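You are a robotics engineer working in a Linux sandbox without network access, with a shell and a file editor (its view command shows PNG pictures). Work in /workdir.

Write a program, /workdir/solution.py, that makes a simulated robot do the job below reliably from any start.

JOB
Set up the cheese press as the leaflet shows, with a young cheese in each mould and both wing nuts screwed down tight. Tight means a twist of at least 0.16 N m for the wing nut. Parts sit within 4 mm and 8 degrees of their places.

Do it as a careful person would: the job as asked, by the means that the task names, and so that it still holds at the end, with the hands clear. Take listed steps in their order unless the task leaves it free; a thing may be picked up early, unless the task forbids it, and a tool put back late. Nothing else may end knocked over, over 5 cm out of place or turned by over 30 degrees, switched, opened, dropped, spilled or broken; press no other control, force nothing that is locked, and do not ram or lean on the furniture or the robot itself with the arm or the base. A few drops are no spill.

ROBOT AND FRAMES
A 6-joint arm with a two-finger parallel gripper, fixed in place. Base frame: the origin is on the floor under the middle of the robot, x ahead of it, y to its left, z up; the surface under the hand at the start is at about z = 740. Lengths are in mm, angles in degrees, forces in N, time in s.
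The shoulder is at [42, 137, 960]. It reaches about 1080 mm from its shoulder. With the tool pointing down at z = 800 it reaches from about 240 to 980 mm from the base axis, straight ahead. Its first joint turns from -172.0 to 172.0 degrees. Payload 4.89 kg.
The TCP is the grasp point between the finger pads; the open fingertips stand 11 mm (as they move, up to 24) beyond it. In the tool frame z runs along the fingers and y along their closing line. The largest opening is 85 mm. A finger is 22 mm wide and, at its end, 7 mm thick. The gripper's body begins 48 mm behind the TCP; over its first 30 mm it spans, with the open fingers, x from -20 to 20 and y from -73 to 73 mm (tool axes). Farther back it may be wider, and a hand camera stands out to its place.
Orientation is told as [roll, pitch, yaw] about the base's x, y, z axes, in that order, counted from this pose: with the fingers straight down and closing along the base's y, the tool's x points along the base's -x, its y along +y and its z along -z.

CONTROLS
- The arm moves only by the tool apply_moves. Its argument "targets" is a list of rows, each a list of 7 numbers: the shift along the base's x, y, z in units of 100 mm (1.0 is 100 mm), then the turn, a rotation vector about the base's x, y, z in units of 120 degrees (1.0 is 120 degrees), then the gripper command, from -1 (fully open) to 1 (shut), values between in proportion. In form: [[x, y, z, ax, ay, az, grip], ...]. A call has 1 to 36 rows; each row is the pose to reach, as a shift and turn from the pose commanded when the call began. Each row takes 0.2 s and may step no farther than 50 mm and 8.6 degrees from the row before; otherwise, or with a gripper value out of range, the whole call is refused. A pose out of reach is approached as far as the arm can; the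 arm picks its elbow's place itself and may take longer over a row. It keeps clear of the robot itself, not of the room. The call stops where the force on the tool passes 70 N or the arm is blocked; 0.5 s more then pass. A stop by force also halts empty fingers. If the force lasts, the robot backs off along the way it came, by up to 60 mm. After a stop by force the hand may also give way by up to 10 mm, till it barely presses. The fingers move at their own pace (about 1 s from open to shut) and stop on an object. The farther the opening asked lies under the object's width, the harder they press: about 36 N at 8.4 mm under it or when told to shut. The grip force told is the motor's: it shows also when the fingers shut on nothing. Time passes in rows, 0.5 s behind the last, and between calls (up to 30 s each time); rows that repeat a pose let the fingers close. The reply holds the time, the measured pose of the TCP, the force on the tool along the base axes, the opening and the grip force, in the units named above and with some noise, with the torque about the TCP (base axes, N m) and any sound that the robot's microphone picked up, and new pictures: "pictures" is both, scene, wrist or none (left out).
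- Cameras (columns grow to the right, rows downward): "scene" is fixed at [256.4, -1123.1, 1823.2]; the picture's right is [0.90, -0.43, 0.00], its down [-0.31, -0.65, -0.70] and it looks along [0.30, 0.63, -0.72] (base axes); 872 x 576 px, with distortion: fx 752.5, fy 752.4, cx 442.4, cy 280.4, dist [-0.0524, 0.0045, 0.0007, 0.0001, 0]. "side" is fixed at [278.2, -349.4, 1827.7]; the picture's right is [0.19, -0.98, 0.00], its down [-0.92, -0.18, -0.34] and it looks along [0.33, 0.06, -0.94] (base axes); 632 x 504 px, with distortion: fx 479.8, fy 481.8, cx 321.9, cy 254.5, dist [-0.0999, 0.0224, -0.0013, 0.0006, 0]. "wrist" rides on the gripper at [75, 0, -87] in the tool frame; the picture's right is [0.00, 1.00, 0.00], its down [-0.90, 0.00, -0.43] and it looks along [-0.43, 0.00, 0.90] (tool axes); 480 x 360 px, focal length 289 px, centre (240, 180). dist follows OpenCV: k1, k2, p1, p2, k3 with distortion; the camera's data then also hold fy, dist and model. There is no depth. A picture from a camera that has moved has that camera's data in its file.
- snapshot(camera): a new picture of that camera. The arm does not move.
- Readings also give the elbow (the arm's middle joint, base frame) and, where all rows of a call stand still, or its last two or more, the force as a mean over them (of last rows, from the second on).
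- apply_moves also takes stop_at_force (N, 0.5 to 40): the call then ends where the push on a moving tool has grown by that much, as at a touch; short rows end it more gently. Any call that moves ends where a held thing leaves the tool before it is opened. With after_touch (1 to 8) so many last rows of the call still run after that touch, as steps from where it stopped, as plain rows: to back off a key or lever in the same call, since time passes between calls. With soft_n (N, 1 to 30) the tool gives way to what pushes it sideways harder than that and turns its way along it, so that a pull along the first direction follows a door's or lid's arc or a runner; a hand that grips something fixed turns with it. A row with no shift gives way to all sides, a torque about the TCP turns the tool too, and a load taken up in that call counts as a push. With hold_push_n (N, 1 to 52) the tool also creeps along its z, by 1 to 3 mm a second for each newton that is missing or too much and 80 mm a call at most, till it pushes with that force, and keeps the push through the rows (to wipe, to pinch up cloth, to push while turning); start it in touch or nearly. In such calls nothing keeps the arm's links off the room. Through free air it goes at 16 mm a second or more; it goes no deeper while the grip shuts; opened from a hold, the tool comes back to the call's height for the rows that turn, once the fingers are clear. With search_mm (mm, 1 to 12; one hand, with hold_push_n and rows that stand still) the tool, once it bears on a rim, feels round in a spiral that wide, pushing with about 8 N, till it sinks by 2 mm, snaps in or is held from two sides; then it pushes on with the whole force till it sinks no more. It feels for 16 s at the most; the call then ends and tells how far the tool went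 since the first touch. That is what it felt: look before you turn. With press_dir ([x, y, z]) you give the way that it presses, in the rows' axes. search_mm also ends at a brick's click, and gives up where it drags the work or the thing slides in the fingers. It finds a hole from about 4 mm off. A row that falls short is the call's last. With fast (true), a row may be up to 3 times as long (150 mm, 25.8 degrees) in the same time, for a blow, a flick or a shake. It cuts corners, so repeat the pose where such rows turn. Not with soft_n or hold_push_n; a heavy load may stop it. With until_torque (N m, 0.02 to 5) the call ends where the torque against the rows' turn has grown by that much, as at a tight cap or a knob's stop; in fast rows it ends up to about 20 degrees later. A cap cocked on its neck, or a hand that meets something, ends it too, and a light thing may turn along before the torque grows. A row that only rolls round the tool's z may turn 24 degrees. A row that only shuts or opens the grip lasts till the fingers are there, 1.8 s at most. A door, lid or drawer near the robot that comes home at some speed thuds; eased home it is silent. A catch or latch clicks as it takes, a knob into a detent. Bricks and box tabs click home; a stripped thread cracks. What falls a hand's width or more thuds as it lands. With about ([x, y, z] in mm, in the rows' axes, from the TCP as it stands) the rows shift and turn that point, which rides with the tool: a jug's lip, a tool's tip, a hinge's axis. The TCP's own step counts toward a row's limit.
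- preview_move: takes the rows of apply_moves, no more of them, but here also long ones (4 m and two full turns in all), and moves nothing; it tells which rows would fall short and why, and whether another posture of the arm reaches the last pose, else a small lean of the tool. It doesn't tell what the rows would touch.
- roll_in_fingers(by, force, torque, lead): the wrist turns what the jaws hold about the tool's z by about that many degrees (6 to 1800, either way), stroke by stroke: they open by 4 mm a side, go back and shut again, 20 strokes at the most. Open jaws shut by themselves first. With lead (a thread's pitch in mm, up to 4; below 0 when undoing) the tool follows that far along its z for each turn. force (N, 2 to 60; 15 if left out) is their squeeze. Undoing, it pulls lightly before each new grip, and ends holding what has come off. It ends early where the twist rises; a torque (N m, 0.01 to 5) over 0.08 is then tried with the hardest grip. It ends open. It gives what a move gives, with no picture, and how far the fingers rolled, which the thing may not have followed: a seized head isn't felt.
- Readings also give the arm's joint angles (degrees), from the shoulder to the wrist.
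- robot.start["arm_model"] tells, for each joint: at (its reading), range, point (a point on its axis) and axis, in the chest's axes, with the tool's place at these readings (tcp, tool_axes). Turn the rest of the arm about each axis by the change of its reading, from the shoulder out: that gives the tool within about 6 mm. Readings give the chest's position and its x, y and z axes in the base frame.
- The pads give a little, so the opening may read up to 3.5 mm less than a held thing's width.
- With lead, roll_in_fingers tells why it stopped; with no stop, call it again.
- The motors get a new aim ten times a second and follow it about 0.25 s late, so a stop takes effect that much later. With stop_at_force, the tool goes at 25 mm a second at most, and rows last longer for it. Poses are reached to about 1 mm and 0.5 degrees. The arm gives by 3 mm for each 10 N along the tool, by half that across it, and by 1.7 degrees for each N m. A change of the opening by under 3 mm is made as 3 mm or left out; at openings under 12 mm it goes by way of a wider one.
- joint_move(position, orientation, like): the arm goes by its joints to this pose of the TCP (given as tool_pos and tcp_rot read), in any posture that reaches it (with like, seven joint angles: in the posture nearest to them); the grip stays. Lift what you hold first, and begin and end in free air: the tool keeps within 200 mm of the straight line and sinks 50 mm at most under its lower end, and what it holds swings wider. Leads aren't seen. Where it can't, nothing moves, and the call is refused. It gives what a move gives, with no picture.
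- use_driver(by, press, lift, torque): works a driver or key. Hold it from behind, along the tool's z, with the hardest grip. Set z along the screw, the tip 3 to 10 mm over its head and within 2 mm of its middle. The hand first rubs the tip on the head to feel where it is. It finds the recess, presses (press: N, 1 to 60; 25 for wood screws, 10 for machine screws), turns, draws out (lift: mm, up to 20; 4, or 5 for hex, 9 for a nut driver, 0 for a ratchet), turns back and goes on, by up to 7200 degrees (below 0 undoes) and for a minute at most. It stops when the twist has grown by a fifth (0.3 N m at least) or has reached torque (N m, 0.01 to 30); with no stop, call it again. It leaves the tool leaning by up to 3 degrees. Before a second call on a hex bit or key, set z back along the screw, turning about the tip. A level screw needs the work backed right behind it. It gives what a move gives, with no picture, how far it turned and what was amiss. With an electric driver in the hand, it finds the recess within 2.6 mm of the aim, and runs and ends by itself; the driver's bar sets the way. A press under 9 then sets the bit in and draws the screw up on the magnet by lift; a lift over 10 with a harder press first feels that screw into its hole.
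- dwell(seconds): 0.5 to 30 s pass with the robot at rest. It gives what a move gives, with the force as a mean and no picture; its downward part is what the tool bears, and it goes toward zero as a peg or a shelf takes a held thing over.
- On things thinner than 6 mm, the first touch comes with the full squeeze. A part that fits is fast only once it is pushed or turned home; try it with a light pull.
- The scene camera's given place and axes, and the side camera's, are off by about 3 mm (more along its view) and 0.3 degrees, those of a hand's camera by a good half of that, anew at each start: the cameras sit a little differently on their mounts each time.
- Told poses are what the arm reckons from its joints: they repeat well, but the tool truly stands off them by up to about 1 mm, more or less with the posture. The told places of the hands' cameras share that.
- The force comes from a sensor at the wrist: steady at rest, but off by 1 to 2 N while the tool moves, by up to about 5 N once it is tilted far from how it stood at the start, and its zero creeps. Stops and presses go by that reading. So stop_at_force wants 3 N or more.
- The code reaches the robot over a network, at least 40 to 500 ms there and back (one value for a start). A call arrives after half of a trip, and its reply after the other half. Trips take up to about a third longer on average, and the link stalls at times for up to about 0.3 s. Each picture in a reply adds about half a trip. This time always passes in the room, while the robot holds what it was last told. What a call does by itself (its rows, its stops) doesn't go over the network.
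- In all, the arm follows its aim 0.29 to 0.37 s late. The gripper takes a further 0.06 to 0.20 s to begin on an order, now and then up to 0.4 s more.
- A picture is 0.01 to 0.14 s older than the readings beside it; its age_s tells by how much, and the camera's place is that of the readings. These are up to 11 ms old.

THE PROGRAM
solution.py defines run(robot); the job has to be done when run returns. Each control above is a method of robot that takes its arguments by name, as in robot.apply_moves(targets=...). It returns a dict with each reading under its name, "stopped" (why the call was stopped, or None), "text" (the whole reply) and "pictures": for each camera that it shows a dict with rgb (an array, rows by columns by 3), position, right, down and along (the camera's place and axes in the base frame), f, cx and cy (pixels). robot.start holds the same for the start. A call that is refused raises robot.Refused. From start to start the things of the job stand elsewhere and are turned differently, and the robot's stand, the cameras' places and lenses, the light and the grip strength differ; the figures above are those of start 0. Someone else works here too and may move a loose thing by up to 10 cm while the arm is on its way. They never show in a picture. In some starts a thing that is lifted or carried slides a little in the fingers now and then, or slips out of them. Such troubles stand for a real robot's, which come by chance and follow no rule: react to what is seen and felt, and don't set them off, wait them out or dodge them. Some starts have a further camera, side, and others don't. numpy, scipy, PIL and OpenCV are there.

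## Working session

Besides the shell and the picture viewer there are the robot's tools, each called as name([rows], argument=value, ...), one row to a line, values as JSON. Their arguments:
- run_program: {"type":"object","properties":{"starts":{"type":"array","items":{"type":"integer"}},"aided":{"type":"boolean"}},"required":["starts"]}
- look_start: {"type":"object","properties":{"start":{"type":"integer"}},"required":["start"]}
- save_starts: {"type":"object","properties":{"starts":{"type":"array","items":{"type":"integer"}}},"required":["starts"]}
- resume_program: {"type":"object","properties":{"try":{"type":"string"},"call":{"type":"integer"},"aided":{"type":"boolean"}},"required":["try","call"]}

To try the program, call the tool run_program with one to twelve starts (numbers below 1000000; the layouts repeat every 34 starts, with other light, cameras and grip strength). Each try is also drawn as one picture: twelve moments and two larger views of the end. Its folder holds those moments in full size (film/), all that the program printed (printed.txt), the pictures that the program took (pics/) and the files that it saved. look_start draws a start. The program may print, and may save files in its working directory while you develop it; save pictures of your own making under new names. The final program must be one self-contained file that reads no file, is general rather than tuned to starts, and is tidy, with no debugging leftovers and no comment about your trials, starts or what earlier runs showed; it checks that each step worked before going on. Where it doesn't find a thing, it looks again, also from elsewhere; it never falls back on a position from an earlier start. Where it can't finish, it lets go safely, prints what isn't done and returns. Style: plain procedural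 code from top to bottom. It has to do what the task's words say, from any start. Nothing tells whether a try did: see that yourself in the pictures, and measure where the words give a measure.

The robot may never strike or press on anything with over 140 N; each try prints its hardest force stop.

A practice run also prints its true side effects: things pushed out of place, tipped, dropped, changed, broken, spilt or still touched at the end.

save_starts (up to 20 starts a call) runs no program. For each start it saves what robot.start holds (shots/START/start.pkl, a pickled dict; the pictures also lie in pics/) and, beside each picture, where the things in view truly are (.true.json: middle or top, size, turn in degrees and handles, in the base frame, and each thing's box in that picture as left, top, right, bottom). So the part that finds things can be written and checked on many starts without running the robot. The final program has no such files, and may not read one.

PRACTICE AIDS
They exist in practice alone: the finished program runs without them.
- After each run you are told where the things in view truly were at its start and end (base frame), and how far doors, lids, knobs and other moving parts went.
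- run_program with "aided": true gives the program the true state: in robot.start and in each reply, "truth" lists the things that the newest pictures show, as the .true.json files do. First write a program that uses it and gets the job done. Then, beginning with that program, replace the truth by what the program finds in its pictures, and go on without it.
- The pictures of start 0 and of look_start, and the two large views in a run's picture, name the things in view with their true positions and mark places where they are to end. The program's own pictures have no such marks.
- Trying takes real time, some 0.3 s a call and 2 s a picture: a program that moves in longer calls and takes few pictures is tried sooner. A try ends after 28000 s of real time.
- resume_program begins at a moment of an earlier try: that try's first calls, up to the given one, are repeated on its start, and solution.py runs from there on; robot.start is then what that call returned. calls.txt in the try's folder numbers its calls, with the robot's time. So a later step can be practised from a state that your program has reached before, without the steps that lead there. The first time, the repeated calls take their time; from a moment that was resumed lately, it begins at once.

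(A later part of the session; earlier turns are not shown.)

run_program(starts=[238,239,241,244,248,251,254,256,260,263,267,268])

```text
start 238: the program ran to its end; ended at 1066 s after 571 calls; force stops 0; side effects: none; picture: runs/038_start238/film.png
truly, at the start (base frame, mm): cheese press slate middle [581.0, -173.0, 834.0], turned -97.0 degrees; whey tray middle [635.0, 123.0, 750.0], turned -119.0 degrees; cheese mould middle [388.0, 3.0, 775.0], turned 64.0 degrees; young cheese middle [893.0, 26.0, 760.0], turned -47.0 degrees; beech follower middle [462.0, 140.0, 768.0], turned -154.0 degrees; press spring middle [421.0, -122.0, 756.0], turned 176.0 degrees; cheese mould middle [534.0, -489.0, 775.0], turned -130.0 degrees; young cheese middle [596.0, -595.0, 760.0], turned 113.0 degrees; beech follower middle [432.0, -317.0, 768.0], turned -32.0 degrees; press spring middle [631.0, -418.0, 756.0], turned -22.0 degrees; oak press bar middle [741.0, -268.0, 748.0], turned -105.0 degrees; wing nut middle [755.0, -56.0, 749.0], turned -19.0 degrees; wing nut middle [530.0, -394.0, 749.0], turned 63.0 degrees
truly, at the end (base frame, mm): cheese press slate middle [581.0, -173.0, 834.0], turned -97.0 degrees; whey tray middle [580.0, -173.0, 776.0], turned -97.0 degrees; cheese mould middle [586.0, -128.0, 805.0], turned 45.0 degrees; young cheese middle [585.0, -129.0, 794.0], turned -86.0 degrees; beech follower middle [585.0, -129.0, 842.0], turned 176.0 degrees; press spring middle [595.0, -58.0, 902.0], turned -164.0 degrees; cheese mould middle [575.0, -218.0, 805.0], turned -130.0 degrees; young cheese middle [575.0, -217.0, 794.0], turned 139.0 degrees; beech follower middle [575.0, -217.0, 842.0], turned -12.0 degrees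; press spring middle [568.0, -288.0, 902.0], turned -11.0 degrees; oak press bar middle [581.0, -172.0, 878.0], turned -97.0 degrees; wing nut middle [595.0, -57.0, 930.0], turned -179.0 degrees; wing nut middle [567.0, -288.0, 930.0], turned 126.0 degrees
Trouble: the wing nut has shifted.
wing nut tightened to 0.25 N m
wing nut tightened to 0.27 N m
The press is set up.
sim 1066.1 cpu 44

start 239: the program ran to its end; ended at 1132 s after 590 calls; force stops 0; side effects: none; picture: runs/038_start239/film.png
truly, at the start (base frame, mm): cheese press slate middle [773.0, 294.0, 834.0], turned -87.0 degrees; whey tray middle [515.0, 298.0, 750.0], turned -25.0 degrees; cheese mould middle [617.0, 485.0, 775.0], turned 46.0 degrees; young cheese middle [816.0, 503.0, 760.0], turned 155.0 degrees; beech follower middle [910.0, 620.0, 768.0], turned -32.0 degrees; press spring middle [762.0, 586.0, 756.0], turned -58.0 degrees; cheese mould middle [537.0, 132.0, 775.0], turned -14.0 degrees; young cheese middle [736.0, 30.0, 760.0], turned 119.0 degrees; beech follower middle [589.0, 16.0, 768.0], turned 83.0 degrees; press spring middle [739.0, -96.0, 756.0], turned -16.0 degrees; oak press bar middle [896.0, 220.0, 748.0], turned -96.0 degrees; wing nut middle [651.0, 639.0, 749.0], turned 62.0 degrees; wing nut middle [874.0, -113.0, 749.0], turned 134.0 degrees
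truly, at the end (base frame, mm): cheese press slate middle [773.0, 294.0, 834.0], turned -87.0 degrees; whey tray middle [774.0, 293.0, 776.0], turned -87.0 degrees; cheese mould middle [772.0, 338.0, 805.0], turned 26.0 degrees; young cheese middle [773.0, 339.0, 794.0], turned 139.0 degrees; beech follower middle [772.0, 338.0, 842.0], turned -32.0 degrees; press spring middle [766.0, 409.0, 902.0], turned -69.0 degrees; cheese mould middle [777.0, 248.0, 805.0], turned 98.0 degrees; young cheese middle [778.0, 249.0, 794.0], turned 142.0 degrees; beech follower middle [776.0, 248.0, 842.0], turned 103.0 degrees; press spring middle [779.0, 178.0, 902.0], turned 30.0 degrees; oak press bar middle [773.0, 293.0, 878.0], turned -87.0 degrees; wing nut middle [767.0, 410.0, 930.0], turned -141.0 degrees; wing nut middle [779.0, 178.0, 930.0], turned -161.0 degrees
Trouble: the wing nut lies otherwise than it seemed.
Trouble: the slate is not where it was.
Trouble: the slate is not where it was.
Trouble: the spring has left the fingers.
Trouble: no room to grip the spring.
wing nut tightened to 0.28 N m
wing nut tightened to 0.26 N m
The press is set up.
sim 1131.6 cpu 49

start 241: the program ran to its end; ended at 1236 s after 587 calls; force stops 0; side effects: none; picture: runs/038_start241/film.png
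truly, at the start (base frame, mm): cheese press slate middle [725.0, 315.0, 834.0], turned -86.0 degrees; whey tray middle [501.0, 260.0, 750.0], turned 18.0 degrees; cheese mould middle [945.0, 489.0, 775.0], turned -28.0 degrees; young cheese middle [523.0, 490.0, 760.0], turned 122.0 degrees; beech follower middle [615.0, 524.0, 768.0], turned -8.0 degrees; press spring middle [606.0, 435.0, 756.0], turned -102.0 degrees; cheese mould middle [593.0, 40.0, 775.0], turned 6.0 degrees; young cheese middle [703.0, -20.0, 760.0], turned -2.0 degrees; beech follower middle [510.0, -18.0, 768.0], turned -96.0 degrees; press spring middle [925.0, 285.0, 756.0], turned -21.0 degrees; oak press bar middle [838.0, 300.0, 748.0], turned -90.0 degrees; wing nut middle [574.0, 628.0, 749.0], turned -79.0 degrees; wing nut middle [709.0, 93.0, 749.0], turned 6.0 degrees
truly, at the end (base frame, mm): cheese press slate middle [725.0, 315.0, 834.0], turned -86.0 degrees; whey tray middle [724.0, 315.0, 776.0], turned 95.0 degrees; cheese mould middle [720.0, 359.0, 805.0], turned -35.0 degrees; young cheese middle [720.0, 359.0, 794.0], turned 91.0 degrees; beech follower middle [720.0, 358.0, 842.0], turned -28.0 degrees; press spring middle [717.0, 431.0, 902.0], turned -110.0 degrees; cheese mould middle [728.0, 269.0, 805.0], turned 67.0 degrees; young cheese middle [727.0, 270.0, 794.0], turned 36.0 degrees; beech follower middle [728.0, 269.0, 842.0], turned -45.0 degrees; press spring middle [735.0, 199.0, 902.0], turned -50.0 degrees; oak press bar middle [725.0, 314.0, 878.0], turned -86.0 degrees; wing nut middle [716.0, 430.0, 930.0], turned -177.0 degrees; wing nut middle [734.0, 199.0, 930.0], turned -156.0 degrees
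Trouble: the mould has left the fingers.
Trouble: the spring has left the fingers.
wing nut tightened to 0.27 N m
wing nut tightened to 0.25 N m
The press is set up.
sim 1235.5 cpu 48

start 244: the program ran to its end; ended at 1225 s after 567 calls; force stops 0; side effects: none; picture: runs/038_start244/film.png
truly, at the start (base frame, mm): cheese press slate middle [731.0, 200.0, 834.0], turned -90.0 degrees; whey tray middle [532.0, 278.0, 750.0], turned 88.0 degrees; cheese mould middle [476.0, 449.0, 775.0], turned 105.0 degrees; young cheese middle [643.0, 515.0, 760.0], turned -158.0 degrees; beech follower middle [671.0, 416.0, 768.0], turned -105.0 degrees; press spring middle [927.0, 350.0, 756.0], turned -54.0 degrees; cheese mould middle [600.0, 65.0, 775.0], turned 140.0 degrees; young cheese middle [582.0, -41.0, 760.0], turned 45.0 degrees; beech follower middle [761.0, -36.0, 768.0], turned -2.0 degrees; press spring middle [622.0, 186.0, 756.0], turned 175.0 degrees; oak press bar middle [832.0, 176.0, 748.0], turned -90.0 degrees; wing nut middle [728.0, 564.0, 749.0], turned 168.0 degrees; wing nut middle [690.0, -5.0, 749.0], turned -171.0 degrees
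truly, at the end (base frame, mm): cheese press slate middle [730.0, 200.0, 834.0], turned -90.0 degrees; whey tray middle [730.0, 199.0, 776.0], turned 89.0 degrees; cheese mould middle [731.0, 244.0, 805.0], turned 67.0 degrees; young cheese middle [731.0, 245.0, 794.0], turned 175.0 degrees; beech follower middle [731.0, 245.0, 842.0], turned -126.0 degrees; press spring middle [731.0, 316.0, 902.0], turned -59.0 degrees; cheese mould middle [730.0, 155.0, 805.0], turned -179.0 degrees; young cheese middle [729.0, 156.0, 794.0], turned 88.0 degrees; beech follower middle [731.0, 156.0, 842.0], turned 28.0 degrees; press spring middle [730.0, 85.0, 902.0], turned 167.0 degrees; oak press bar middle [731.0, 200.0, 878.0], turned -90.0 degrees; wing nut middle [731.0, 316.0, 930.0], turned -148.0 degrees; wing nut middle [730.0, 84.0, 930.0], turned -165.0 degrees
Trouble: the tray has shifted.
Trouble: the wing nut does not go in.
wing nut tightened to 0.25 N m
wing nut tightened to 0.26 N m
The press is set up.
sim 1224.5 cpu 41

start 248: the program ran to its end; ended at 1167 s after 539 calls; force stops 0; side effects: none; picture: runs/038_start248/film.png
truly, at the start (base frame, mm): cheese press slate middle [672.0, 305.0, 834.0], turned -85.0 degrees; whey tray middle [432.0, 353.0, 750.0], turned 26.0 degrees; cheese mould middle [838.0, 487.0, 775.0], turned -76.0 degrees; young cheese middle [531.0, 660.0, 760.0], turned 53.0 degrees; beech follower middle [656.0, 604.0, 768.0], turned -152.0 degrees; press spring middle [524.0, 539.0, 756.0], turned -5.0 degrees; cheese mould middle [485.0, -24.0, 775.0], turned 24.0 degrees; young cheese middle [711.0, 23.0, 760.0], turned -15.0 degrees; beech follower middle [914.0, 298.0, 768.0], turned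 76.0 degrees; press spring middle [466.0, 98.0, 756.0], turned 178.0 degrees; oak press bar middle [803.0, 288.0, 748.0], turned -94.0 degrees; wing nut middle [527.0, 490.0, 749.0], turned 0.0 degrees; wing nut middle [471.0, 189.0, 749.0], turned -2.0 degrees
truly, at the end (base frame, mm): cheese press slate middle [672.0, 305.0, 834.0], turned -85.0 degrees; whey tray middle [672.0, 304.0, 776.0], turned -85.0 degrees; cheese mould middle [668.0, 349.0, 805.0], turned -64.0 degrees; young cheese middle [669.0, 350.0, 794.0], turned 29.0 degrees; beech follower middle [669.0, 349.0, 842.0], turned -172.0 degrees; press spring middle [661.0, 419.0, 902.0], turned -4.0 degrees; cheese mould middle [675.0, 259.0, 805.0], turned 90.0 degrees; young cheese middle [675.0, 260.0, 794.0], turned 25.0 degrees; beech follower middle [675.0, 259.0, 842.0], turned 86.0 degrees; press spring middle [682.0, 189.0, 902.0], turned -162.0 degrees; oak press bar middle [672.0, 304.0, 878.0], turned -85.0 degrees; wing nut middle [661.0, 420.0, 930.0], turned 45.0 degrees; wing nut middle [682.0, 189.0, 930.0], turned 25.0 degrees
Trouble: the fingers met something at the mould.
wing nut tightened to 0.27 N m
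wing nut tightened to 0.25 N m
The press is set up.
sim 1166.0 cpu 44

start 251: the program ran to its end; ended at 1136 s after 601 calls; force stops 0; side effects: none; picture: runs/038_start251/film.png
truly, at the start (base frame, mm): cheese press slate middle [778.0, 348.0, 834.0], turned -84.0 degrees; whey tray middle [583.0, 323.0, 750.0], turned -88.0 degrees; cheese mould middle [739.0, 571.0, 775.0], turned -144.0 degrees; young cheese middle [520.0, 472.0, 760.0], turned 133.0 degrees; beech follower middle [903.0, 561.0, 768.0], turned -91.0 degrees; press spring middle [908.0, 644.0, 756.0], turned -14.0 degrees; cheese mould middle [731.0, 67.0, 775.0], turned 169.0 degrees; young cheese middle [622.0, 76.0, 760.0], turned -72.0 degrees; beech follower middle [762.0, -61.0, 768.0], turned 51.0 degrees; press spring middle [656.0, 176.0, 756.0], turned -138.0 degrees; oak press bar middle [905.0, 369.0, 748.0], turned -91.0 degrees; wing nut middle [739.0, 676.0, 749.0], turned -166.0 degrees; wing nut middle [876.0, 149.0, 749.0], turned 1.0 degrees
truly, at the end (base frame, mm): cheese press slate middle [778.0, 348.0, 834.0], turned -84.0 degrees; whey tray middle [778.0, 348.0, 776.0], turned -84.0 degrees; cheese mould middle [774.0, 393.0, 805.0], turned -164.0 degrees; young cheese middle [773.0, 394.0, 794.0], turned 115.0 degrees; beech follower middle [774.0, 393.0, 842.0], turned -126.0 degrees; press spring middle [765.0, 463.0, 902.0], turned 9.0 degrees; cheese mould middle [783.0, 303.0, 805.0], turned -150.0 degrees; young cheese middle [784.0, 304.0, 794.0], turned -39.0 degrees; beech follower middle [782.0, 303.0, 842.0], turned 82.0 degrees; press spring middle [789.0, 232.0, 902.0], turned -137.0 degrees; oak press bar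 middle [777.0, 348.0, 878.0], turned -84.0 degrees; wing nut middle [789.0, 233.0, 930.0], turned -154.0 degrees; wing nut middle [766.0, 463.0, 930.0], turned 112.0 degrees
wing nut tightened to 0.25 N m
wing nut tightened to 0.29 N m
The press is set up.
sim 1136.1 cpu 52

start 254: the program ran to its end; ended at 1171 s after 544 calls; force stops 0; side effects: none; picture: runs/038_start254/film.png
truly, at the start (base frame, mm): cheese press slate middle [739.0, 170.0, 834.0], turned -88.0 degrees; whey tray middle [460.0, 215.0, 750.0], turned 32.0 degrees; cheese mould middle [925.0, 394.0, 775.0], turned 149.0 degrees; young cheese middle [640.0, 509.0, 760.0], turned -120.0 degrees; beech follower middle [798.0, 430.0, 768.0], turned 131.0 degrees; press spring middle [488.0, 396.0, 756.0], turned 148.0 degrees; cheese mould middle [772.0, -222.0, 775.0], turned 117.0 degrees; young cheese middle [560.0, 22.0, 760.0], turned 126.0 degrees; beech follower middle [918.0, 230.0, 768.0], turned -34.0 degrees; press spring middle [551.0, -43.0, 756.0], turned -59.0 degrees; oak press bar middle [838.0, 200.0, 748.0], turned -90.0 degrees; wing nut middle [545.0, 508.0, 749.0], turned 147.0 degrees; wing nut middle [831.0, -53.0, 749.0], turned -90.0 degrees; cheese press leaflet middle [1006.0, -91.0, 873.0], turned -86.0 degrees
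truly, at the end (base frame, mm): cheese press slate middle [739.0, 170.0, 834.0], turned -88.0 degrees; whey tray middle [738.0, 169.0, 776.0], turned 92.0 degrees; cheese mould middle [736.0, 215.0, 805.0], turned 149.0 degrees; young cheese middle [736.0, 214.0, 794.0], turned -152.0 degrees; beech follower middle [736.0, 214.0, 842.0], turned 108.0 degrees; press spring middle [735.0, 286.0, 902.0], turned 128.0 degrees; cheese mould middle [739.0, 124.0, 805.0], turned 177.0 degrees; young cheese middle [738.0, 125.0, 794.0], turned 133.0 degrees; beech follower middle [740.0, 124.0, 842.0], turned -33.0 degrees; press spring middle [742.0, 54.0, 902.0], turned -63.0 degrees; oak press bar middle [739.0, 169.0, 878.0], turned -88.0 degrees; wing nut middle [735.0, 286.0, 930.0], turned 29.0 degrees; wing nut middle [742.0, 54.0, 930.0], turned -68.0 degrees
Trouble: the spring has shifted.
wing nut tightened to 0.27 N m
wing nut tightened to 0.29 N m
The press is set up.
sim 1170.4 cpu 42

start 256: the program ran to its end; ended at 1119 s after 578 calls; force stops 0; side effects: none; picture: runs/038_start256/film.png
truly, at the start (base frame, mm): cheese press slate middle [739.0, 376.0, 834.0], turned -91.0 degrees; whey tray middle [559.0, 412.0, 750.0], turned 102.0 degrees; cheese mould middle [734.0, 660.0, 775.0], turned 170.0 degrees; young cheese middle [538.0, 577.0, 760.0], turned -42.0 degrees; beech follower middle [923.0, 600.0, 768.0], turned 63.0 degrees; press spring middle [608.0, 624.0, 756.0], turned -22.0 degrees; cheese mould middle [745.0, 21.0, 775.0], turned 81.0 degrees; young cheese middle [756.0, 152.0, 760.0], turned -76.0 degrees; beech follower middle [615.0, 22.0, 768.0], turned 10.0 degrees; press spring middle [583.0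, 194.0, 756.0], turned 72.0 degrees; oak press bar middle [839.0, 365.0, 748.0], turned -89.0 degrees; wing nut middle [964.0, 357.0, 749.0], turned 104.0 degrees; wing nut middle [474.0, 141.0, 749.0], turned 169.0 degrees
truly, at the end (base frame, mm): cheese press slate middle [739.0, 376.0, 834.0], turned -91.0 degrees; whey tray middle [739.0, 376.0, 776.0], turned 88.0 degrees; cheese mould middle [741.0, 421.0, 805.0], turned 149.0 degrees; young cheese middle [742.0, 421.0, 794.0], turned -83.0 degrees; beech follower middle [741.0, 421.0, 842.0], turned 53.0 degrees; press spring middle [741.0, 492.0, 902.0], turned -32.0 degrees; cheese mould middle [737.0, 332.0, 805.0], turned 122.0 degrees; young cheese middle [737.0, 332.0, 794.0], turned -45.0 degrees; beech follower middle [737.0, 331.0, 842.0], turned 61.0 degrees; press spring middle [737.0, 259.0, 902.0], turned 65.0 degrees; oak press bar middle [739.0, 375.0, 878.0], turned -91.0 degrees; wing nut middle [741.0, 492.0, 930.0], turned -138.0 degrees; wing nut middle [736.0, 260.0, 930.0], turned -151.0 degrees
wing nut tightened to 0.26 N m
wing nut tightened to 0.27 N m
The press is set up.
sim 1118.6 cpu 51

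start 260: the program ran to its end; ended at 309 s after 146 calls; force stops 0; side effects: none; picture: runs/038_start260/film.png
truly, at the start (base frame, mm): cheese press slate middle [807.0, 244.0, 834.0], turned -93.0 degrees; whey tray middle [586.0, 263.0, 750.0], turned -126.0 degrees; cheese mould middle [601.0, 465.0, 775.0], turned 165.0 degrees; young cheese middle [729.0, 553.0, 760.0], turned -118.0 degrees; beech follower middle [995.0, 516.0, 768.0], turned -58.0 degrees; press spring middle [793.0, 683.0, 756.0], turned -136.0 degrees; cheese mould middle [608.0, 76.0, 775.0], turned 167.0 degrees; young cheese middle [842.0, -155.0, 760.0], turned -90.0 degrees; beech follower middle [709.0, 54.0, 768.0], turned 88.0 degrees; press spring middle [810.0, -7.0, 756.0], turned -125.0 degrees; oak press bar middle [939.0, 303.0, 748.0], turned -88.0 degrees; wing nut middle [779.0, 478.0, 749.0], turned -76.0 degrees; wing nut middle [860.0, 47.0, 749.0], turned -107.0 degrees
truly, at the end (base frame, mm): cheese press slate middle [807.0, 244.0, 834.0], turned -93.0 degrees; whey tray middle [586.0, 263.0, 750.0], turned -126.0 degrees; cheese mould middle [601.0, 465.0, 775.0], turned 165.0 degrees; young cheese middle [729.0, 553.0, 760.0], turned -118.0 degrees; beech follower middle [996.0, 476.0, 760.0], turned -179.0 degrees; press spring middle [793.0, 683.0, 756.0], turned -136.0 degrees; cheese mould middle [608.0, 76.0, 775.0], turned 167.0 degrees; young cheese middle [842.0, -155.0, 760.0], turned -90.0 degrees; beech follower middle [709.0, 54.0, 768.0], turned 88.0 degrees; press spring middle [810.0, -7.0, 756.0], turned -125.0 degrees; oak press bar middle [707.0, 344.0, 748.0], turned -88.0 degrees; wing nut middle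 [779.0, 478.0, 749.0], turned -76.0 degrees; wing nut middle [860.0, 47.0, 749.0], turned -107.0 degrees
Trouble: the follower has left the fingers.
Trouble: no way to grip the follower.
Trouble: no way to grip the follower.
Trouble: no way to grip the follower.
Trouble: no way to grip the follower.
Trouble: no way to grip the follower.
Trouble: no way to grip the follower.
Trouble: no way to grip the follower.
Trouble: no way to grip the follower.
Trouble: no way to grip the follower.
Gave up: too many mishaps. Not done: bring the parts within reach; put the tray on the slate; sort the parts; stand a mould in the tray; put a cheese in a mould; set a follower on a cheese; measure the rods; lay the bar on the followers; slip a spring over a rod; start a wing nut on a rod; screw a wing nut down tight.
sim 307.9 cpu 43

start 263: the program ran to its end; ended at 1088 s after 548 calls; force stops 0; side effects: none; picture: runs/038_start263/film.png
truly, at the start (base frame, mm): cheese press slate middle [789.0, 282.0, 834.0], turned -90.0 degrees; whey tray middle [576.0, 364.0, 750.0], turned -166.0 degrees; cheese mould middle [890.0, 507.0, 775.0], turned 9.0 degrees; young cheese middle [695.0, 606.0, 760.0], turned 16.0 degrees; beech follower middle [797.0, 510.0, 768.0], turned 27.0 degrees; press spring middle [762.0, 590.0, 756.0], turned 170.0 degrees; cheese mould middle [895.0, 39.0, 775.0], turned -57.0 degrees; young cheese middle [724.0, 71.0, 760.0], turned 79.0 degrees; beech follower middle [763.0, -117.0, 768.0], turned -137.0 degrees; press spring middle [986.0, 258.0, 756.0], turned 92.0 degrees; oak press bar middle [895.0, 282.0, 748.0], turned -88.0 degrees; wing nut middle [641.0, 501.0, 749.0], turned -48.0 degrees; wing nut middle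 [593.0, 72.0, 749.0], turned -73.0 degrees
truly, at the end (base frame, mm): cheese press slate middle [789.0, 282.0, 834.0], turned -90.0 degrees; whey tray middle [788.0, 282.0, 776.0], turned 90.0 degrees; cheese mould middle [789.0, 237.0, 805.0], turned 29.0 degrees; young cheese middle [789.0, 329.0, 794.0], turned -55.0 degrees; beech follower middle [788.0, 327.0, 842.0], turned 27.0 degrees; press spring middle [787.0, 397.0, 902.0], turned 160.0 degrees; cheese mould middle [789.0, 328.0, 805.0], turned -46.0 degrees; young cheese middle [789.0, 237.0, 794.0], turned 99.0 degrees; beech follower middle [789.0, 237.0, 842.0], turned -96.0 degrees; press spring middle [790.0, 165.0, 902.0], turned 97.0 degrees; oak press bar middle [789.0, 282.0, 878.0], turned -89.0 degrees; wing nut middle [790.0, 166.0, 930.0], turned -160.0 degrees; wing nut middle [788.0, 398.0, 930.0], turned 36.0 degrees
Trouble: the follower has shifted.
Trouble: no room to grip the spring.
wing nut tightened to 0.27 N m
wing nut tightened to 0.27 N m
The press is set up.
sim 1088.0 cpu 53

start 267: the program ran to its end; ended at 1293 s after 596 calls; force stops 0; side effects: none; picture: runs/038_start267/film.png
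truly, at the start (base frame, mm): cheese press slate middle [758.0, 184.0, 834.0], turned -92.0 degrees; whey tray middle [513.0, 140.0, 750.0], turned 146.0 degrees; cheese mould middle [613.0, 457.0, 775.0], turned -44.0 degrees; young cheese middle [781.0, 603.0, 760.0], turned -130.0 degrees; beech follower middle [609.0, 347.0, 768.0], turned -101.0 degrees; press spring middle [753.0, 403.0, 756.0], turned 101.0 degrees; cheese mould middle [738.0, -96.0, 775.0], turned -7.0 degrees; young cheese middle [559.0, -135.0, 760.0], turned 89.0 degrees; beech follower middle [839.0, -21.0, 768.0], turned -89.0 degrees; press spring middle [547.0, -29.0, 756.0], turned -142.0 degrees; oak press bar middle [924.0, 390.0, 748.0], turned 110.0 degrees; wing nut middle [590.0, 591.0, 749.0], turned -154.0 degrees; wing nut middle [656.0, -183.0, 749.0], turned 156.0 degrees
truly, at the end (base frame, mm): cheese press slate middle [758.0, 184.0, 834.0], turned -92.0 degrees; whey tray middle [758.0, 184.0, 776.0], turned 87.0 degrees; cheese mould middle [761.0, 229.0, 805.0], turned -76.0 degrees; young cheese middle [762.0, 229.0, 794.0], turned -160.0 degrees; beech follower middle [761.0, 228.0, 842.0], turned -120.0 degrees; press spring middle [764.0, 300.0, 902.0], turned 92.0 degrees; cheese mould middle [756.0, 139.0, 805.0], turned 43.0 degrees; young cheese middle [757.0, 139.0, 794.0], turned 133.0 degrees; beech follower middle [756.0, 139.0, 842.0], turned -69.0 degrees; press spring middle [754.0, 68.0, 902.0], turned -132.0 degrees; oak press bar middle [759.0, 185.0, 878.0], turned 88.0 degrees; wing nut middle [763.0, 300.0, 930.0], turned -148.0 degrees; wing nut middle [754.0, 68.0, 930.0], turned -48.0 degrees
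Trouble: the cheese has left the fingers.
Trouble: the tray has left the fingers.
wing nut tightened to 0.25 N m
wing nut tightened to 0.25 N m
The press is set up.
sim 1292.6 cpu 58

start 268: the program ran to its end; ended at 1279 s after 543 calls; force stops 0; side effects: none; picture: runs/038_start268/film.png
truly, at the start (base frame, mm): cheese press slate middle [781.0, 267.0, 834.0], turned -85.0 degrees; whey tray middle [543.0, 293.0, 750.0], turned 42.0 degrees; cheese mould middle [996.0, 499.0, 775.0], turned 118.0 degrees; young cheese middle [832.0, 460.0, 760.0], turned -165.0 degrees; beech follower middle [951.0, 361.0, 768.0], turned -173.0 degrees; press spring middle [620.0, 468.0, 756.0], turned -129.0 degrees; cheese mould middle [700.0, 38.0, 775.0], turned -32.0 degrees; young cheese middle [713.0, -72.0, 760.0], turned 144.0 degrees; beech follower middle [545.0, 125.0, 768.0], turned -95.0 degrees; press spring middle [661.0, 138.0, 756.0], turned 141.0 degrees; oak press bar middle [888.0, 250.0, 748.0], turned -90.0 degrees; wing nut middle [951.0, 239.0, 749.0], turned -13.0 degrees; wing nut middle [742.0, -167.0, 749.0], turned 57.0 degrees
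truly, at the end (base frame, mm): cheese press slate middle [781.0, 266.0, 834.0], turned -85.0 degrees; whey tray middle [781.0, 267.0, 776.0], turned 95.0 degrees; cheese mould middle [777.0, 311.0, 805.0], turned 102.0 degrees; young cheese middle [778.0, 310.0, 794.0], turned 154.0 degrees; beech follower middle [784.0, 222.0, 842.0], turned 177.0 degrees; press spring middle [771.0, 382.0, 902.0], turned -149.0 degrees; cheese mould middle [784.0, 222.0, 805.0], turned 18.0 degrees; young cheese middle [784.0, 221.0, 794.0], turned 171.0 degrees; beech follower middle [777.0, 310.0, 842.0], turned -85.0 degrees; press spring middle [791.0, 150.0, 902.0], turned 151.0 degrees; oak press bar middle [781.0, 266.0, 878.0], turned -85.0 degrees; wing nut middle [771.0, 382.0, 930.0], turned -143.0 degrees; wing nut middle [791.0, 151.0, 930.0], turned -160.0 degrees
wing nut tightened to 0.26 N m
wing nut tightened to 0.26 N m
The press is set up.
sim 1278.5 cpu 48
```

```bash
cd /workdir; n=$(grep -n "^take follower" runs/038_start260/log.txt | head -1 | cut -d: -f1); sed -n "$n,$((n+42))p" runs/038_start260/log.txt | cut -c1-200; grep -h "^take follower\|astray\|detect follower" runs/038_start260/log.txt | cut -c1-160
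```

```text
take follower tilt-60 c58 cpu 30
    51 t136.0 n2 [707.4, 341.4, 829.4] [0.1, 20.1, -87.5] F [-0.5, 0.6, -1.4] T -0.08 w 45.2 0.1 
    52 t144.2 n35 [980.0, 511.0, 863.9] [19.2, 58.5, -134.6] F [-1.9, -0.4, 5.7] T -0.14 w 45.2 0.3 
    53 LOOK 20
  fit follower v1 [4.0, 4.0, 0, 0, 0, 0] s=0.84 moved [-0.6, -0.8, 0.0] [0.0, 0.0, 0.0] at [995.0, 517.1, 739.6] 
  fit follower v1 [4.0, 4.0, 0, 0, 0, 0] s=0.84 moved [-0.6, -0.8, 0.0] [0.0, 0.0, 0.0] at [995.0, 517.1, 739.6] 
    54 t146.4 n3 [979.3, 510.1, 844.1] [19.1, 58.5, -134.6] F [-1.6, 0.1, 5.5] T -0.18 w 45.2 0.1 
    55 t150.0 n13 stop_=5 [979.7, 510.6, 799.5] [19.1, 58.5, -134.6] F [-2.2, 0.2, 5.3] T -0.23 w 45.2 0.1 
  lower short 0.4
    56 LOOK 21
  fit follower v1 [1.5, 1.5, 0, 0, 0, 0] s=0.84 moved [-0.2, -0.3, 0.0] [0.0, 0.0, 0.0] at [994.7, 516.8, 739.6] 
    57 t152.5 n2 [979.6, 510.7, 801.1] [19.0, 58.7, -134.7] F [-2.4, 0.6, 8.3] T -0.26 w 29.2 27.4 
    58 LOOK 22
  fit follower v1 [1, 0.5, 0.1, 0.3, 0.3, 1] s=0.36 moved [0.2, 0.2, 0.5] [0.1, 0.1, -0.1] at [999.0, 509.7, 740.8] 
    59 t154.7 n3 [979.4, 510.7, 829.3] [19.1, 58.5, -134.6] F [-1.8, -0.4, 5.1] T -0.15 w 28.9 27.9 
put_down  cpu 31
    60 t160.2 n36 [960.1, 499.4, 1154.5] [19.1, 58.4, -134.6] F [-1.9, 0.4, 5.2] T -0.25 w 0.0 22.7 heard: thud | stopped in row 9: the held thing left the tool; the commanded pose is now the measured
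!! put_down the follower has left the fingers
recover cpu 34
    61 t162.3 n2 [960.1, 499.4, 1154.6] [19.1, 58.5, -134.6] F [-1.8, 0.2, 5.0] T -0.21 w 44.5 0.1 
    62 t164.3 n5 [960.3, 499.5, 1219.0] [19.1, 58.5, -134.6] F [-2.1, 0.0, 5.8] T -0.21 w 44.5 0.0 
    63 t170.0 n23 [825.7, 519.1, 936.8] [0.2, -29.9, -6.3] F [-0.9, -1.0, 3.2] T 0.04 w 44.5 0.0 
    64 t172.0 n2 [825.7, 519.0, 937.1] [0.2, -29.9, -6.4] F [-0.8, -1.0, 2.9] T 0.03 w 84.7 0.1 
    65 LOOK 23
    66 t175.3 n9 [862.0, 439.7, 1011.0] [-0.1, -15.1, 28.6] F [0.6, -0.2, 0.9] T -0.04 w 84.7 0.0 
    67 LOOK 24
    68 t178.6 n8 [909.2, 365.1, 937.8] [0.0, -30.1, 63.9] F [-0.6, 0.4, 0.9] T -0.12 w 84.7 0.1 
    69 LOOK 25
  detect follower [([1009.5, 452.4, 767.6], -151, 105)]
take follower  cpu 35
!! take no way to grip the follower
recover cpu 35
    70 t181.9 n2 [909.1, 365.3, 937.9] [0.0, -30.1, 63.8] F [-0.6, 0.5, 0.7] T -0.12 w 84.7 0.1 
    71 t183.9 n5 [908.9, 365.4, 1001.8] [0.0, -30.1, 63.8] F [-0.9, 0.0, -0.7] T -0.14 w 84.7 0.1 
    72 t186.0 n5 [909.2, 365.3, 937.3] [0.0, -30.1, 63.8] F [-0.5, 0.5, 0.6] T -0.1 w 84.7 0.0 
    73 t187.4 n2 [909.2, 365.3, 937.4] [0.0, -30.1, 63.8] F [-0.6, 0.5, 0.9] T -0.1 w 84.7 0.0 
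    74 LOOK 26
    75 t190.5 n8 [861.8, 439.8, 1011.2] [0.0, -14.8, 28.7] F [0.1, 0.0, 0.7] T -0.04 w 84.7 0.1 
    76 LOOK 27
    77 t194.0 n9 [825.1, 520.2, 937.1] [0.1, -29.8, -6.3] F [-0.5, -0.3, 3.9] T -0.01 w 84.7 0.2 
    78 LOOK 28
take follower  cpu 36
!! take no way to grip the follower
  detect follower [([994.6, 516.6, 740.0], 0, 0), ([708.2, 53.5, 740.0], 0, 0)]
take follower tilt-60 c58 cpu 30
  detect follower [([1009.5, 452.4, 767.6], -151, 105)]
take follower  cpu 35
take follower  cpu 36
take follower  cpu 37
take follower  cpu 38
take follower  cpu 39
take follower  cpu 40
take follower  cpu 41
take follower  cpu 42
take follower  cpu 43
```

View /workdir/runs/038_start260/film.png

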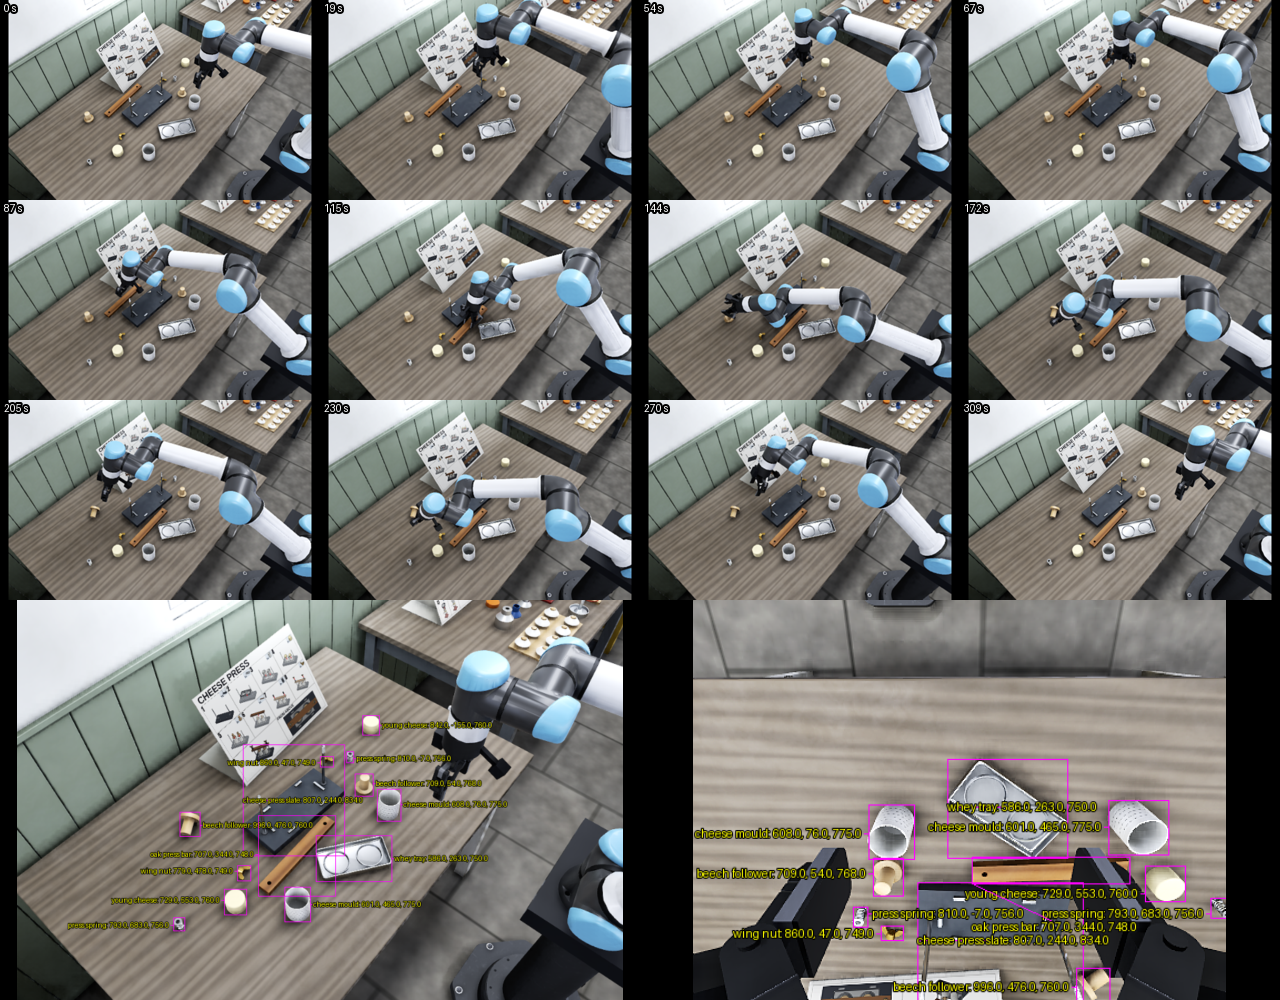

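```bash
cd /workdir/dev; cat mock.py; cat reach.py | head -30; cat ed.py; ls ../shots | tr '\n' ' '
```

```text
from lib import *
class Rob:
    class Refused(Exception): pass
    def __init__(s,n):
        s.start=pickle.load(open(f'/workdir/shots/{n}/start.pkl','rb')); s.p=np.array(s.start['tool_pos'],float); s.R=Rotation.from_euler('xyz',s.start['tcp_rot'],degrees=True).as_matrix()@TOOL_DOWN; s.t=0; s.w=85; s.pics=0; s.calls=0
    def rd(s,stop=None):
        w=max(s.w,world.grip.width if s.w<world.grip.width<80 else 0)
        return dict(tool_pos=s.p,tcp_rot=Rotation.from_matrix(s.R@TOOL_DOWN).as_euler('xyz',degrees=True),opening=w,finger_force=5,stopped=stop,contact_force=[0,0,0],torque=[0,0,0])
    def dwell(s,seconds): s.t+=seconds; return s.rd()
    def apply_moves(s,targets,**k):
        T=np.array(targets); assert len(T)<=36; q,Q=s.p,s.R
        for r in T:
            p=s.p+r[:3]*100; R=turn(r[3:6]*120,1)@s.R; a=rotvec(R@Q.T)
            assert length(p-q)<=50,length(p-q)
            assert length(a)<=8.6 or (length(a)<=24 and abs(unit(a)@R[:,2])>.99),length(a)
            assert arm_at(stance(pose(p,R))[None]).reached[0],(p,np.degrees(stance(pose(p,R))[3:]))
            q,Q=p,R
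        s.p,s.R=q,Q; s.w=(1-T[-1,6])*42.5; s.t+=.2*len(T)+.7; s.calls+=1
        return s.rd()
def mock(n):
    r=Rob(n); T=truth(n); log=[]
    def fe():
        P=tparts(T)
        LF=pickle.load(open('/workdir/dev/leaflets.pkl','rb'))
        if n%34 in LF:
            P=[p for p in P if p.shape is not LEAFLET]+[Record(shape=LEAFLET,p=np.array([*LF[n%34][0][:2],740.]),R=LF[n%34][1],known=True,placed=False)]
        if not any(p.shape is LEAFLET for p in P):
            P.append(make_part(LEAFLET,[max(887,P[0].p[0]+270),P[0].p[1]-370],turn(Z,-8)))
            while distance_to([P[-1]],np.vstack(solid_corners(P[:-1])),50).min()<15: P[-1].p[0]+=10
        for w in world.parts:
            k=[i for i,p in enumerate(P) if p.shape is w.shape][0]; set_pose(w,P.pop(k)); w.known=True
        if os.environ.get('HEAD'):
            for w in world.parts:
                if w.shape in (MOULD,FOLLOWER,NUT): set_pose(w,make_part(w.shape,middle(w),turn(Z,bearing(w))@ON_HEAD))
        sol.survey(0)
        world.wall=max(np.vstack(solid_corners(others()))[:,0].max()+25,max(p.p[0] for p in others())+110)
        world.area=ConvexHull([p.p[:2] for p in others() if p.shape is not LEAFLET]).equations
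    def look(): r.pics+=1; return None
    def cs(part,base,off):
        part.p=seat_point(part,base,off)[0]; part.placed=True; return True
    def ins(action,*a):
        t=time.time()
        try: action(*a)
        except RuntimeError as e:
            if action is sol.feel_height and 'felt' in str(e): return
            log.append(f'!!{action.__name__} {a[0].shape.name if a else ""}: {e}'); world.held=None
        if time.time()-t>8: log.append(f'[{time.time()-t:.0f}s]')
    def dc(part,touch):
        log.append(f'DRAG {part.shape.name} {touch.shift.round()} c{touch.cost:.0f}'); sol.aim_at(part,touch); part.p=part.p+touch.shift
    def tk(part,grip):
        if grip and (grip.tilt or grip.cost or clearance(stance(grip.tool)[None],hand_balls(grip.opening),others(part))[0]<5): log.append(f'{part.shape.name[-4:]}:{grip.tilt}L{np.degrees(np.arcsin(abs(grip.tool.R[2,1]))):.0f}>{tilt_of(grip.release):.0f}/w{grip.width:.0f}/c{grip.cost:.0f}/g{clearance(stance(grip.tool)[None],hand_balls(grip.opening),others(part))[0]:.0f}')
        TK(part,grip)
    world.survey=[]; sol.find_mouth=lambda *a:None; sol.check_grasp=lambda v:None; sol.drag_clear=dc; sol.see_grasp=lambda *a:setattr(world,'grasp',compose(inverse(world.tool),world.held)) or 1; sol.find_everything=fe; sol.look=look; sol.fit=lambda *a,**k:1; sol.support=lambda *a,**k:1; sol.seated=cs; sol.insist=ins; sol.take=tk
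    sol.start_thread=lambda: sol.spin(-240,20); sol.screw_down=lambda n:None; sol.print=lambda *a:None
    t=time.time(); sol.run(r); print(n,f'sim {r.t:.0f}s calls {r.calls} pics {r.pics} cpu {time.time()-t:.0f}',' '.join(log),flush=True)
def why(st,b,parts):
    a=arm_at(st[None]); c=np.vstack([a.balls[0],st[:3]+b[:,:3]@a.R[0].T]); r=np.r_[a.radii,b[:,3]]
    if not a.reached[0]: return f'unreached bend {a.bend[0]:.0f} {np.degrees(st[3:]).round()}'
    L=[(c[:,2]-740-r+15*(r<8),'table'),(world.wall-c[:,0]-r,'wall')]+[(distance_to([o],c,90)-r,o.shape.name) for o in parts]
    d,n=min(L,key=lambda l:l[0].min()); return f'{d.min():.0f} {n} ball{d.argmin()}'
PP=sol.plan_path
def pp(start,goal,balls,parts):
    c=PP(start,goal,balls,parts)
    if c is None and os.environ.get('V'):
        a,b=stance(start),stance(goal); print('  from',a[:3].round(),np.degrees(a[3:]).round(),why(a,balls,parts),'to',b[:3].round(),np.degrees(b[3:]).round(),why(b,balls,parts))
        for h in 740+np.array([150,210,270,340,440]):
            cs=[a,raised(a,h,0),raised(b,h,0),b]; path=np.vstack([np.linspace(c,d,20) for c,d in zip(cs,cs[1:])]); g=clearance(path,balls,parts); k=g.argmin(); print('     ',h,k,path[k,:3].round(),why(path[k],balls,parts))
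        os.environ['V']=os.environ['V'][1:]
    return c
import os
sol.plan_path=pp
GB=sol.go_by; HT=[]
def gb(c):
    if world.held and length((c[0]-c[-1])[:2])>100: HT.append((world.held.shape.name[-4:],round(max(x[2] for x in c)-740),len(c)))
    GB(c)
sol.go_by=gb
TK=sol.take
for n in map(int,sys.argv[1:]): mock(n)
if os.environ.get('H'):
    for n in sorted({h[0] for h in HT}): a=np.array([h[1:] for h in HT if h[0]==n]); print(n,len(a),np.percentile(a[:,0],[10,50,75,90,100]),'via',(a[:,1]==5).sum())
import json, numpy as np, cv2
def truth(s):
    out=[]
    for c in ('scene','side','wrist'):
        for t in json.load(open(f'/workdir/shots/{s}/pics/000_{c}.true.json'))['things']:
            if not any(o['name']==t['name'] and o['centre']==t['centre'] for o in out): out.append(t)
    return out
if __name__=='__main__':
  tiles=[]
  for s in range(34):
    T=truth(s); far=[]
    im=np.full((330,270,3),255,np.uint8); y0=[t for t in T if 'slate' in t['name']][0]['centre'][1]
    P=lambda x,y:(int((x-280)*.33),int(165-(y-y0)*.33))
    cv2.circle(im,P(60,0),int(915*.33),(0,0,255),1)
    for t in T:
        r=np.hypot(t['centre'][0]-60,t['centre'][1])
        if r>880 and 'leaf' not in t['name']: far.append(f"{t['name'].split()[-1]} {r:.0f}"+(f" yaw-az {(t['yaw']-np.degrees(np.arctan2(t['centre'][1],t['centre'][0]-60))+180)%360-180:.0f}" if 'nut' in t['name'] else ''))
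        if t['tilt'] not in (0,90) or (t['tilt']==90)!=('nut' in t['name']): far.append('TILT '+str(t))
        col={'slate':(0,0,0),'tray':(150,150,150),'mould':(255,0,0),'cheese':(0,200,200),'follower':(0,140,255),'spring':(255,0,255),'bar':(0,60,150),'nut':(0,160,0),'leaflet':(200,200,0)}[t['name'].split()[-1]]
        x,y=t['centre'][:2]
        if t['size'][0]==t['size'][1]: cv2.circle(im,P(x,y),int(t['size'][0]/2*.33),col,-1)
        else:
            a=np.radians(t['yaw']);u=np.array([np.cos(a),np.sin(a)]);v=np.array([-u[1],u[0]])
            cv2.fillPoly(im,[np.array([P(*(np.array([x,y])+i*u*t['size'][0]/2+j*v*t['size'][1]/2)) for i,j in((1,1),(1,-1),(-1,-1),(-1,1))])],col)
    sl=[t for t in T if 'slate' in t['name']][0]
    print(s,len(T),sl['centre'][:2],sl['yaw'],far)
    cv2.putText(im,str(s),(5,20),0,.7,(0,0,255),2); cv2.rectangle(im,(0,0),(269,329),(0,0,0)); tiles.append(im)
  tiles.append(tiles[0]*0)
  cv2.imwrite('dev/v.png',np.vstack([np.hstack(tiles[i:i+7]) for i in range(0,35,7)]))
def sub(f,*pairs):
    f='/workdir/'+f; s=open(f).read()
    for a,b in zip(pairs[::2],pairs[1::2]):
        assert s.count(a)==1,(f,a,s.count(a)); s=s.replace(a,b)
    open(f,'w').write(s)
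def func(f,name,new):
    """replace a whole top-level function"""
    import re
    f='/workdir/'+f; s=open(f).read(); a=s.index(f'def {name}(')
    m=re.search(r'\n\n\n(?=\S)',s[a:]); b=a+m.start() if m else len(s.rstrip())
    s=s[:a]+new.strip('\n')+s[b:] if new.strip() else s[:a]+s[b:].lstrip('\n')
    open(f,'w').write(s)
0 1 10 11 12 13 14 15 16 17 18 19 2 20 21 22 23 24 25 26 27 28 29 3 30 31 32 33 34 35 36 37 38 39 4 5 52 6 7 8 9 
```

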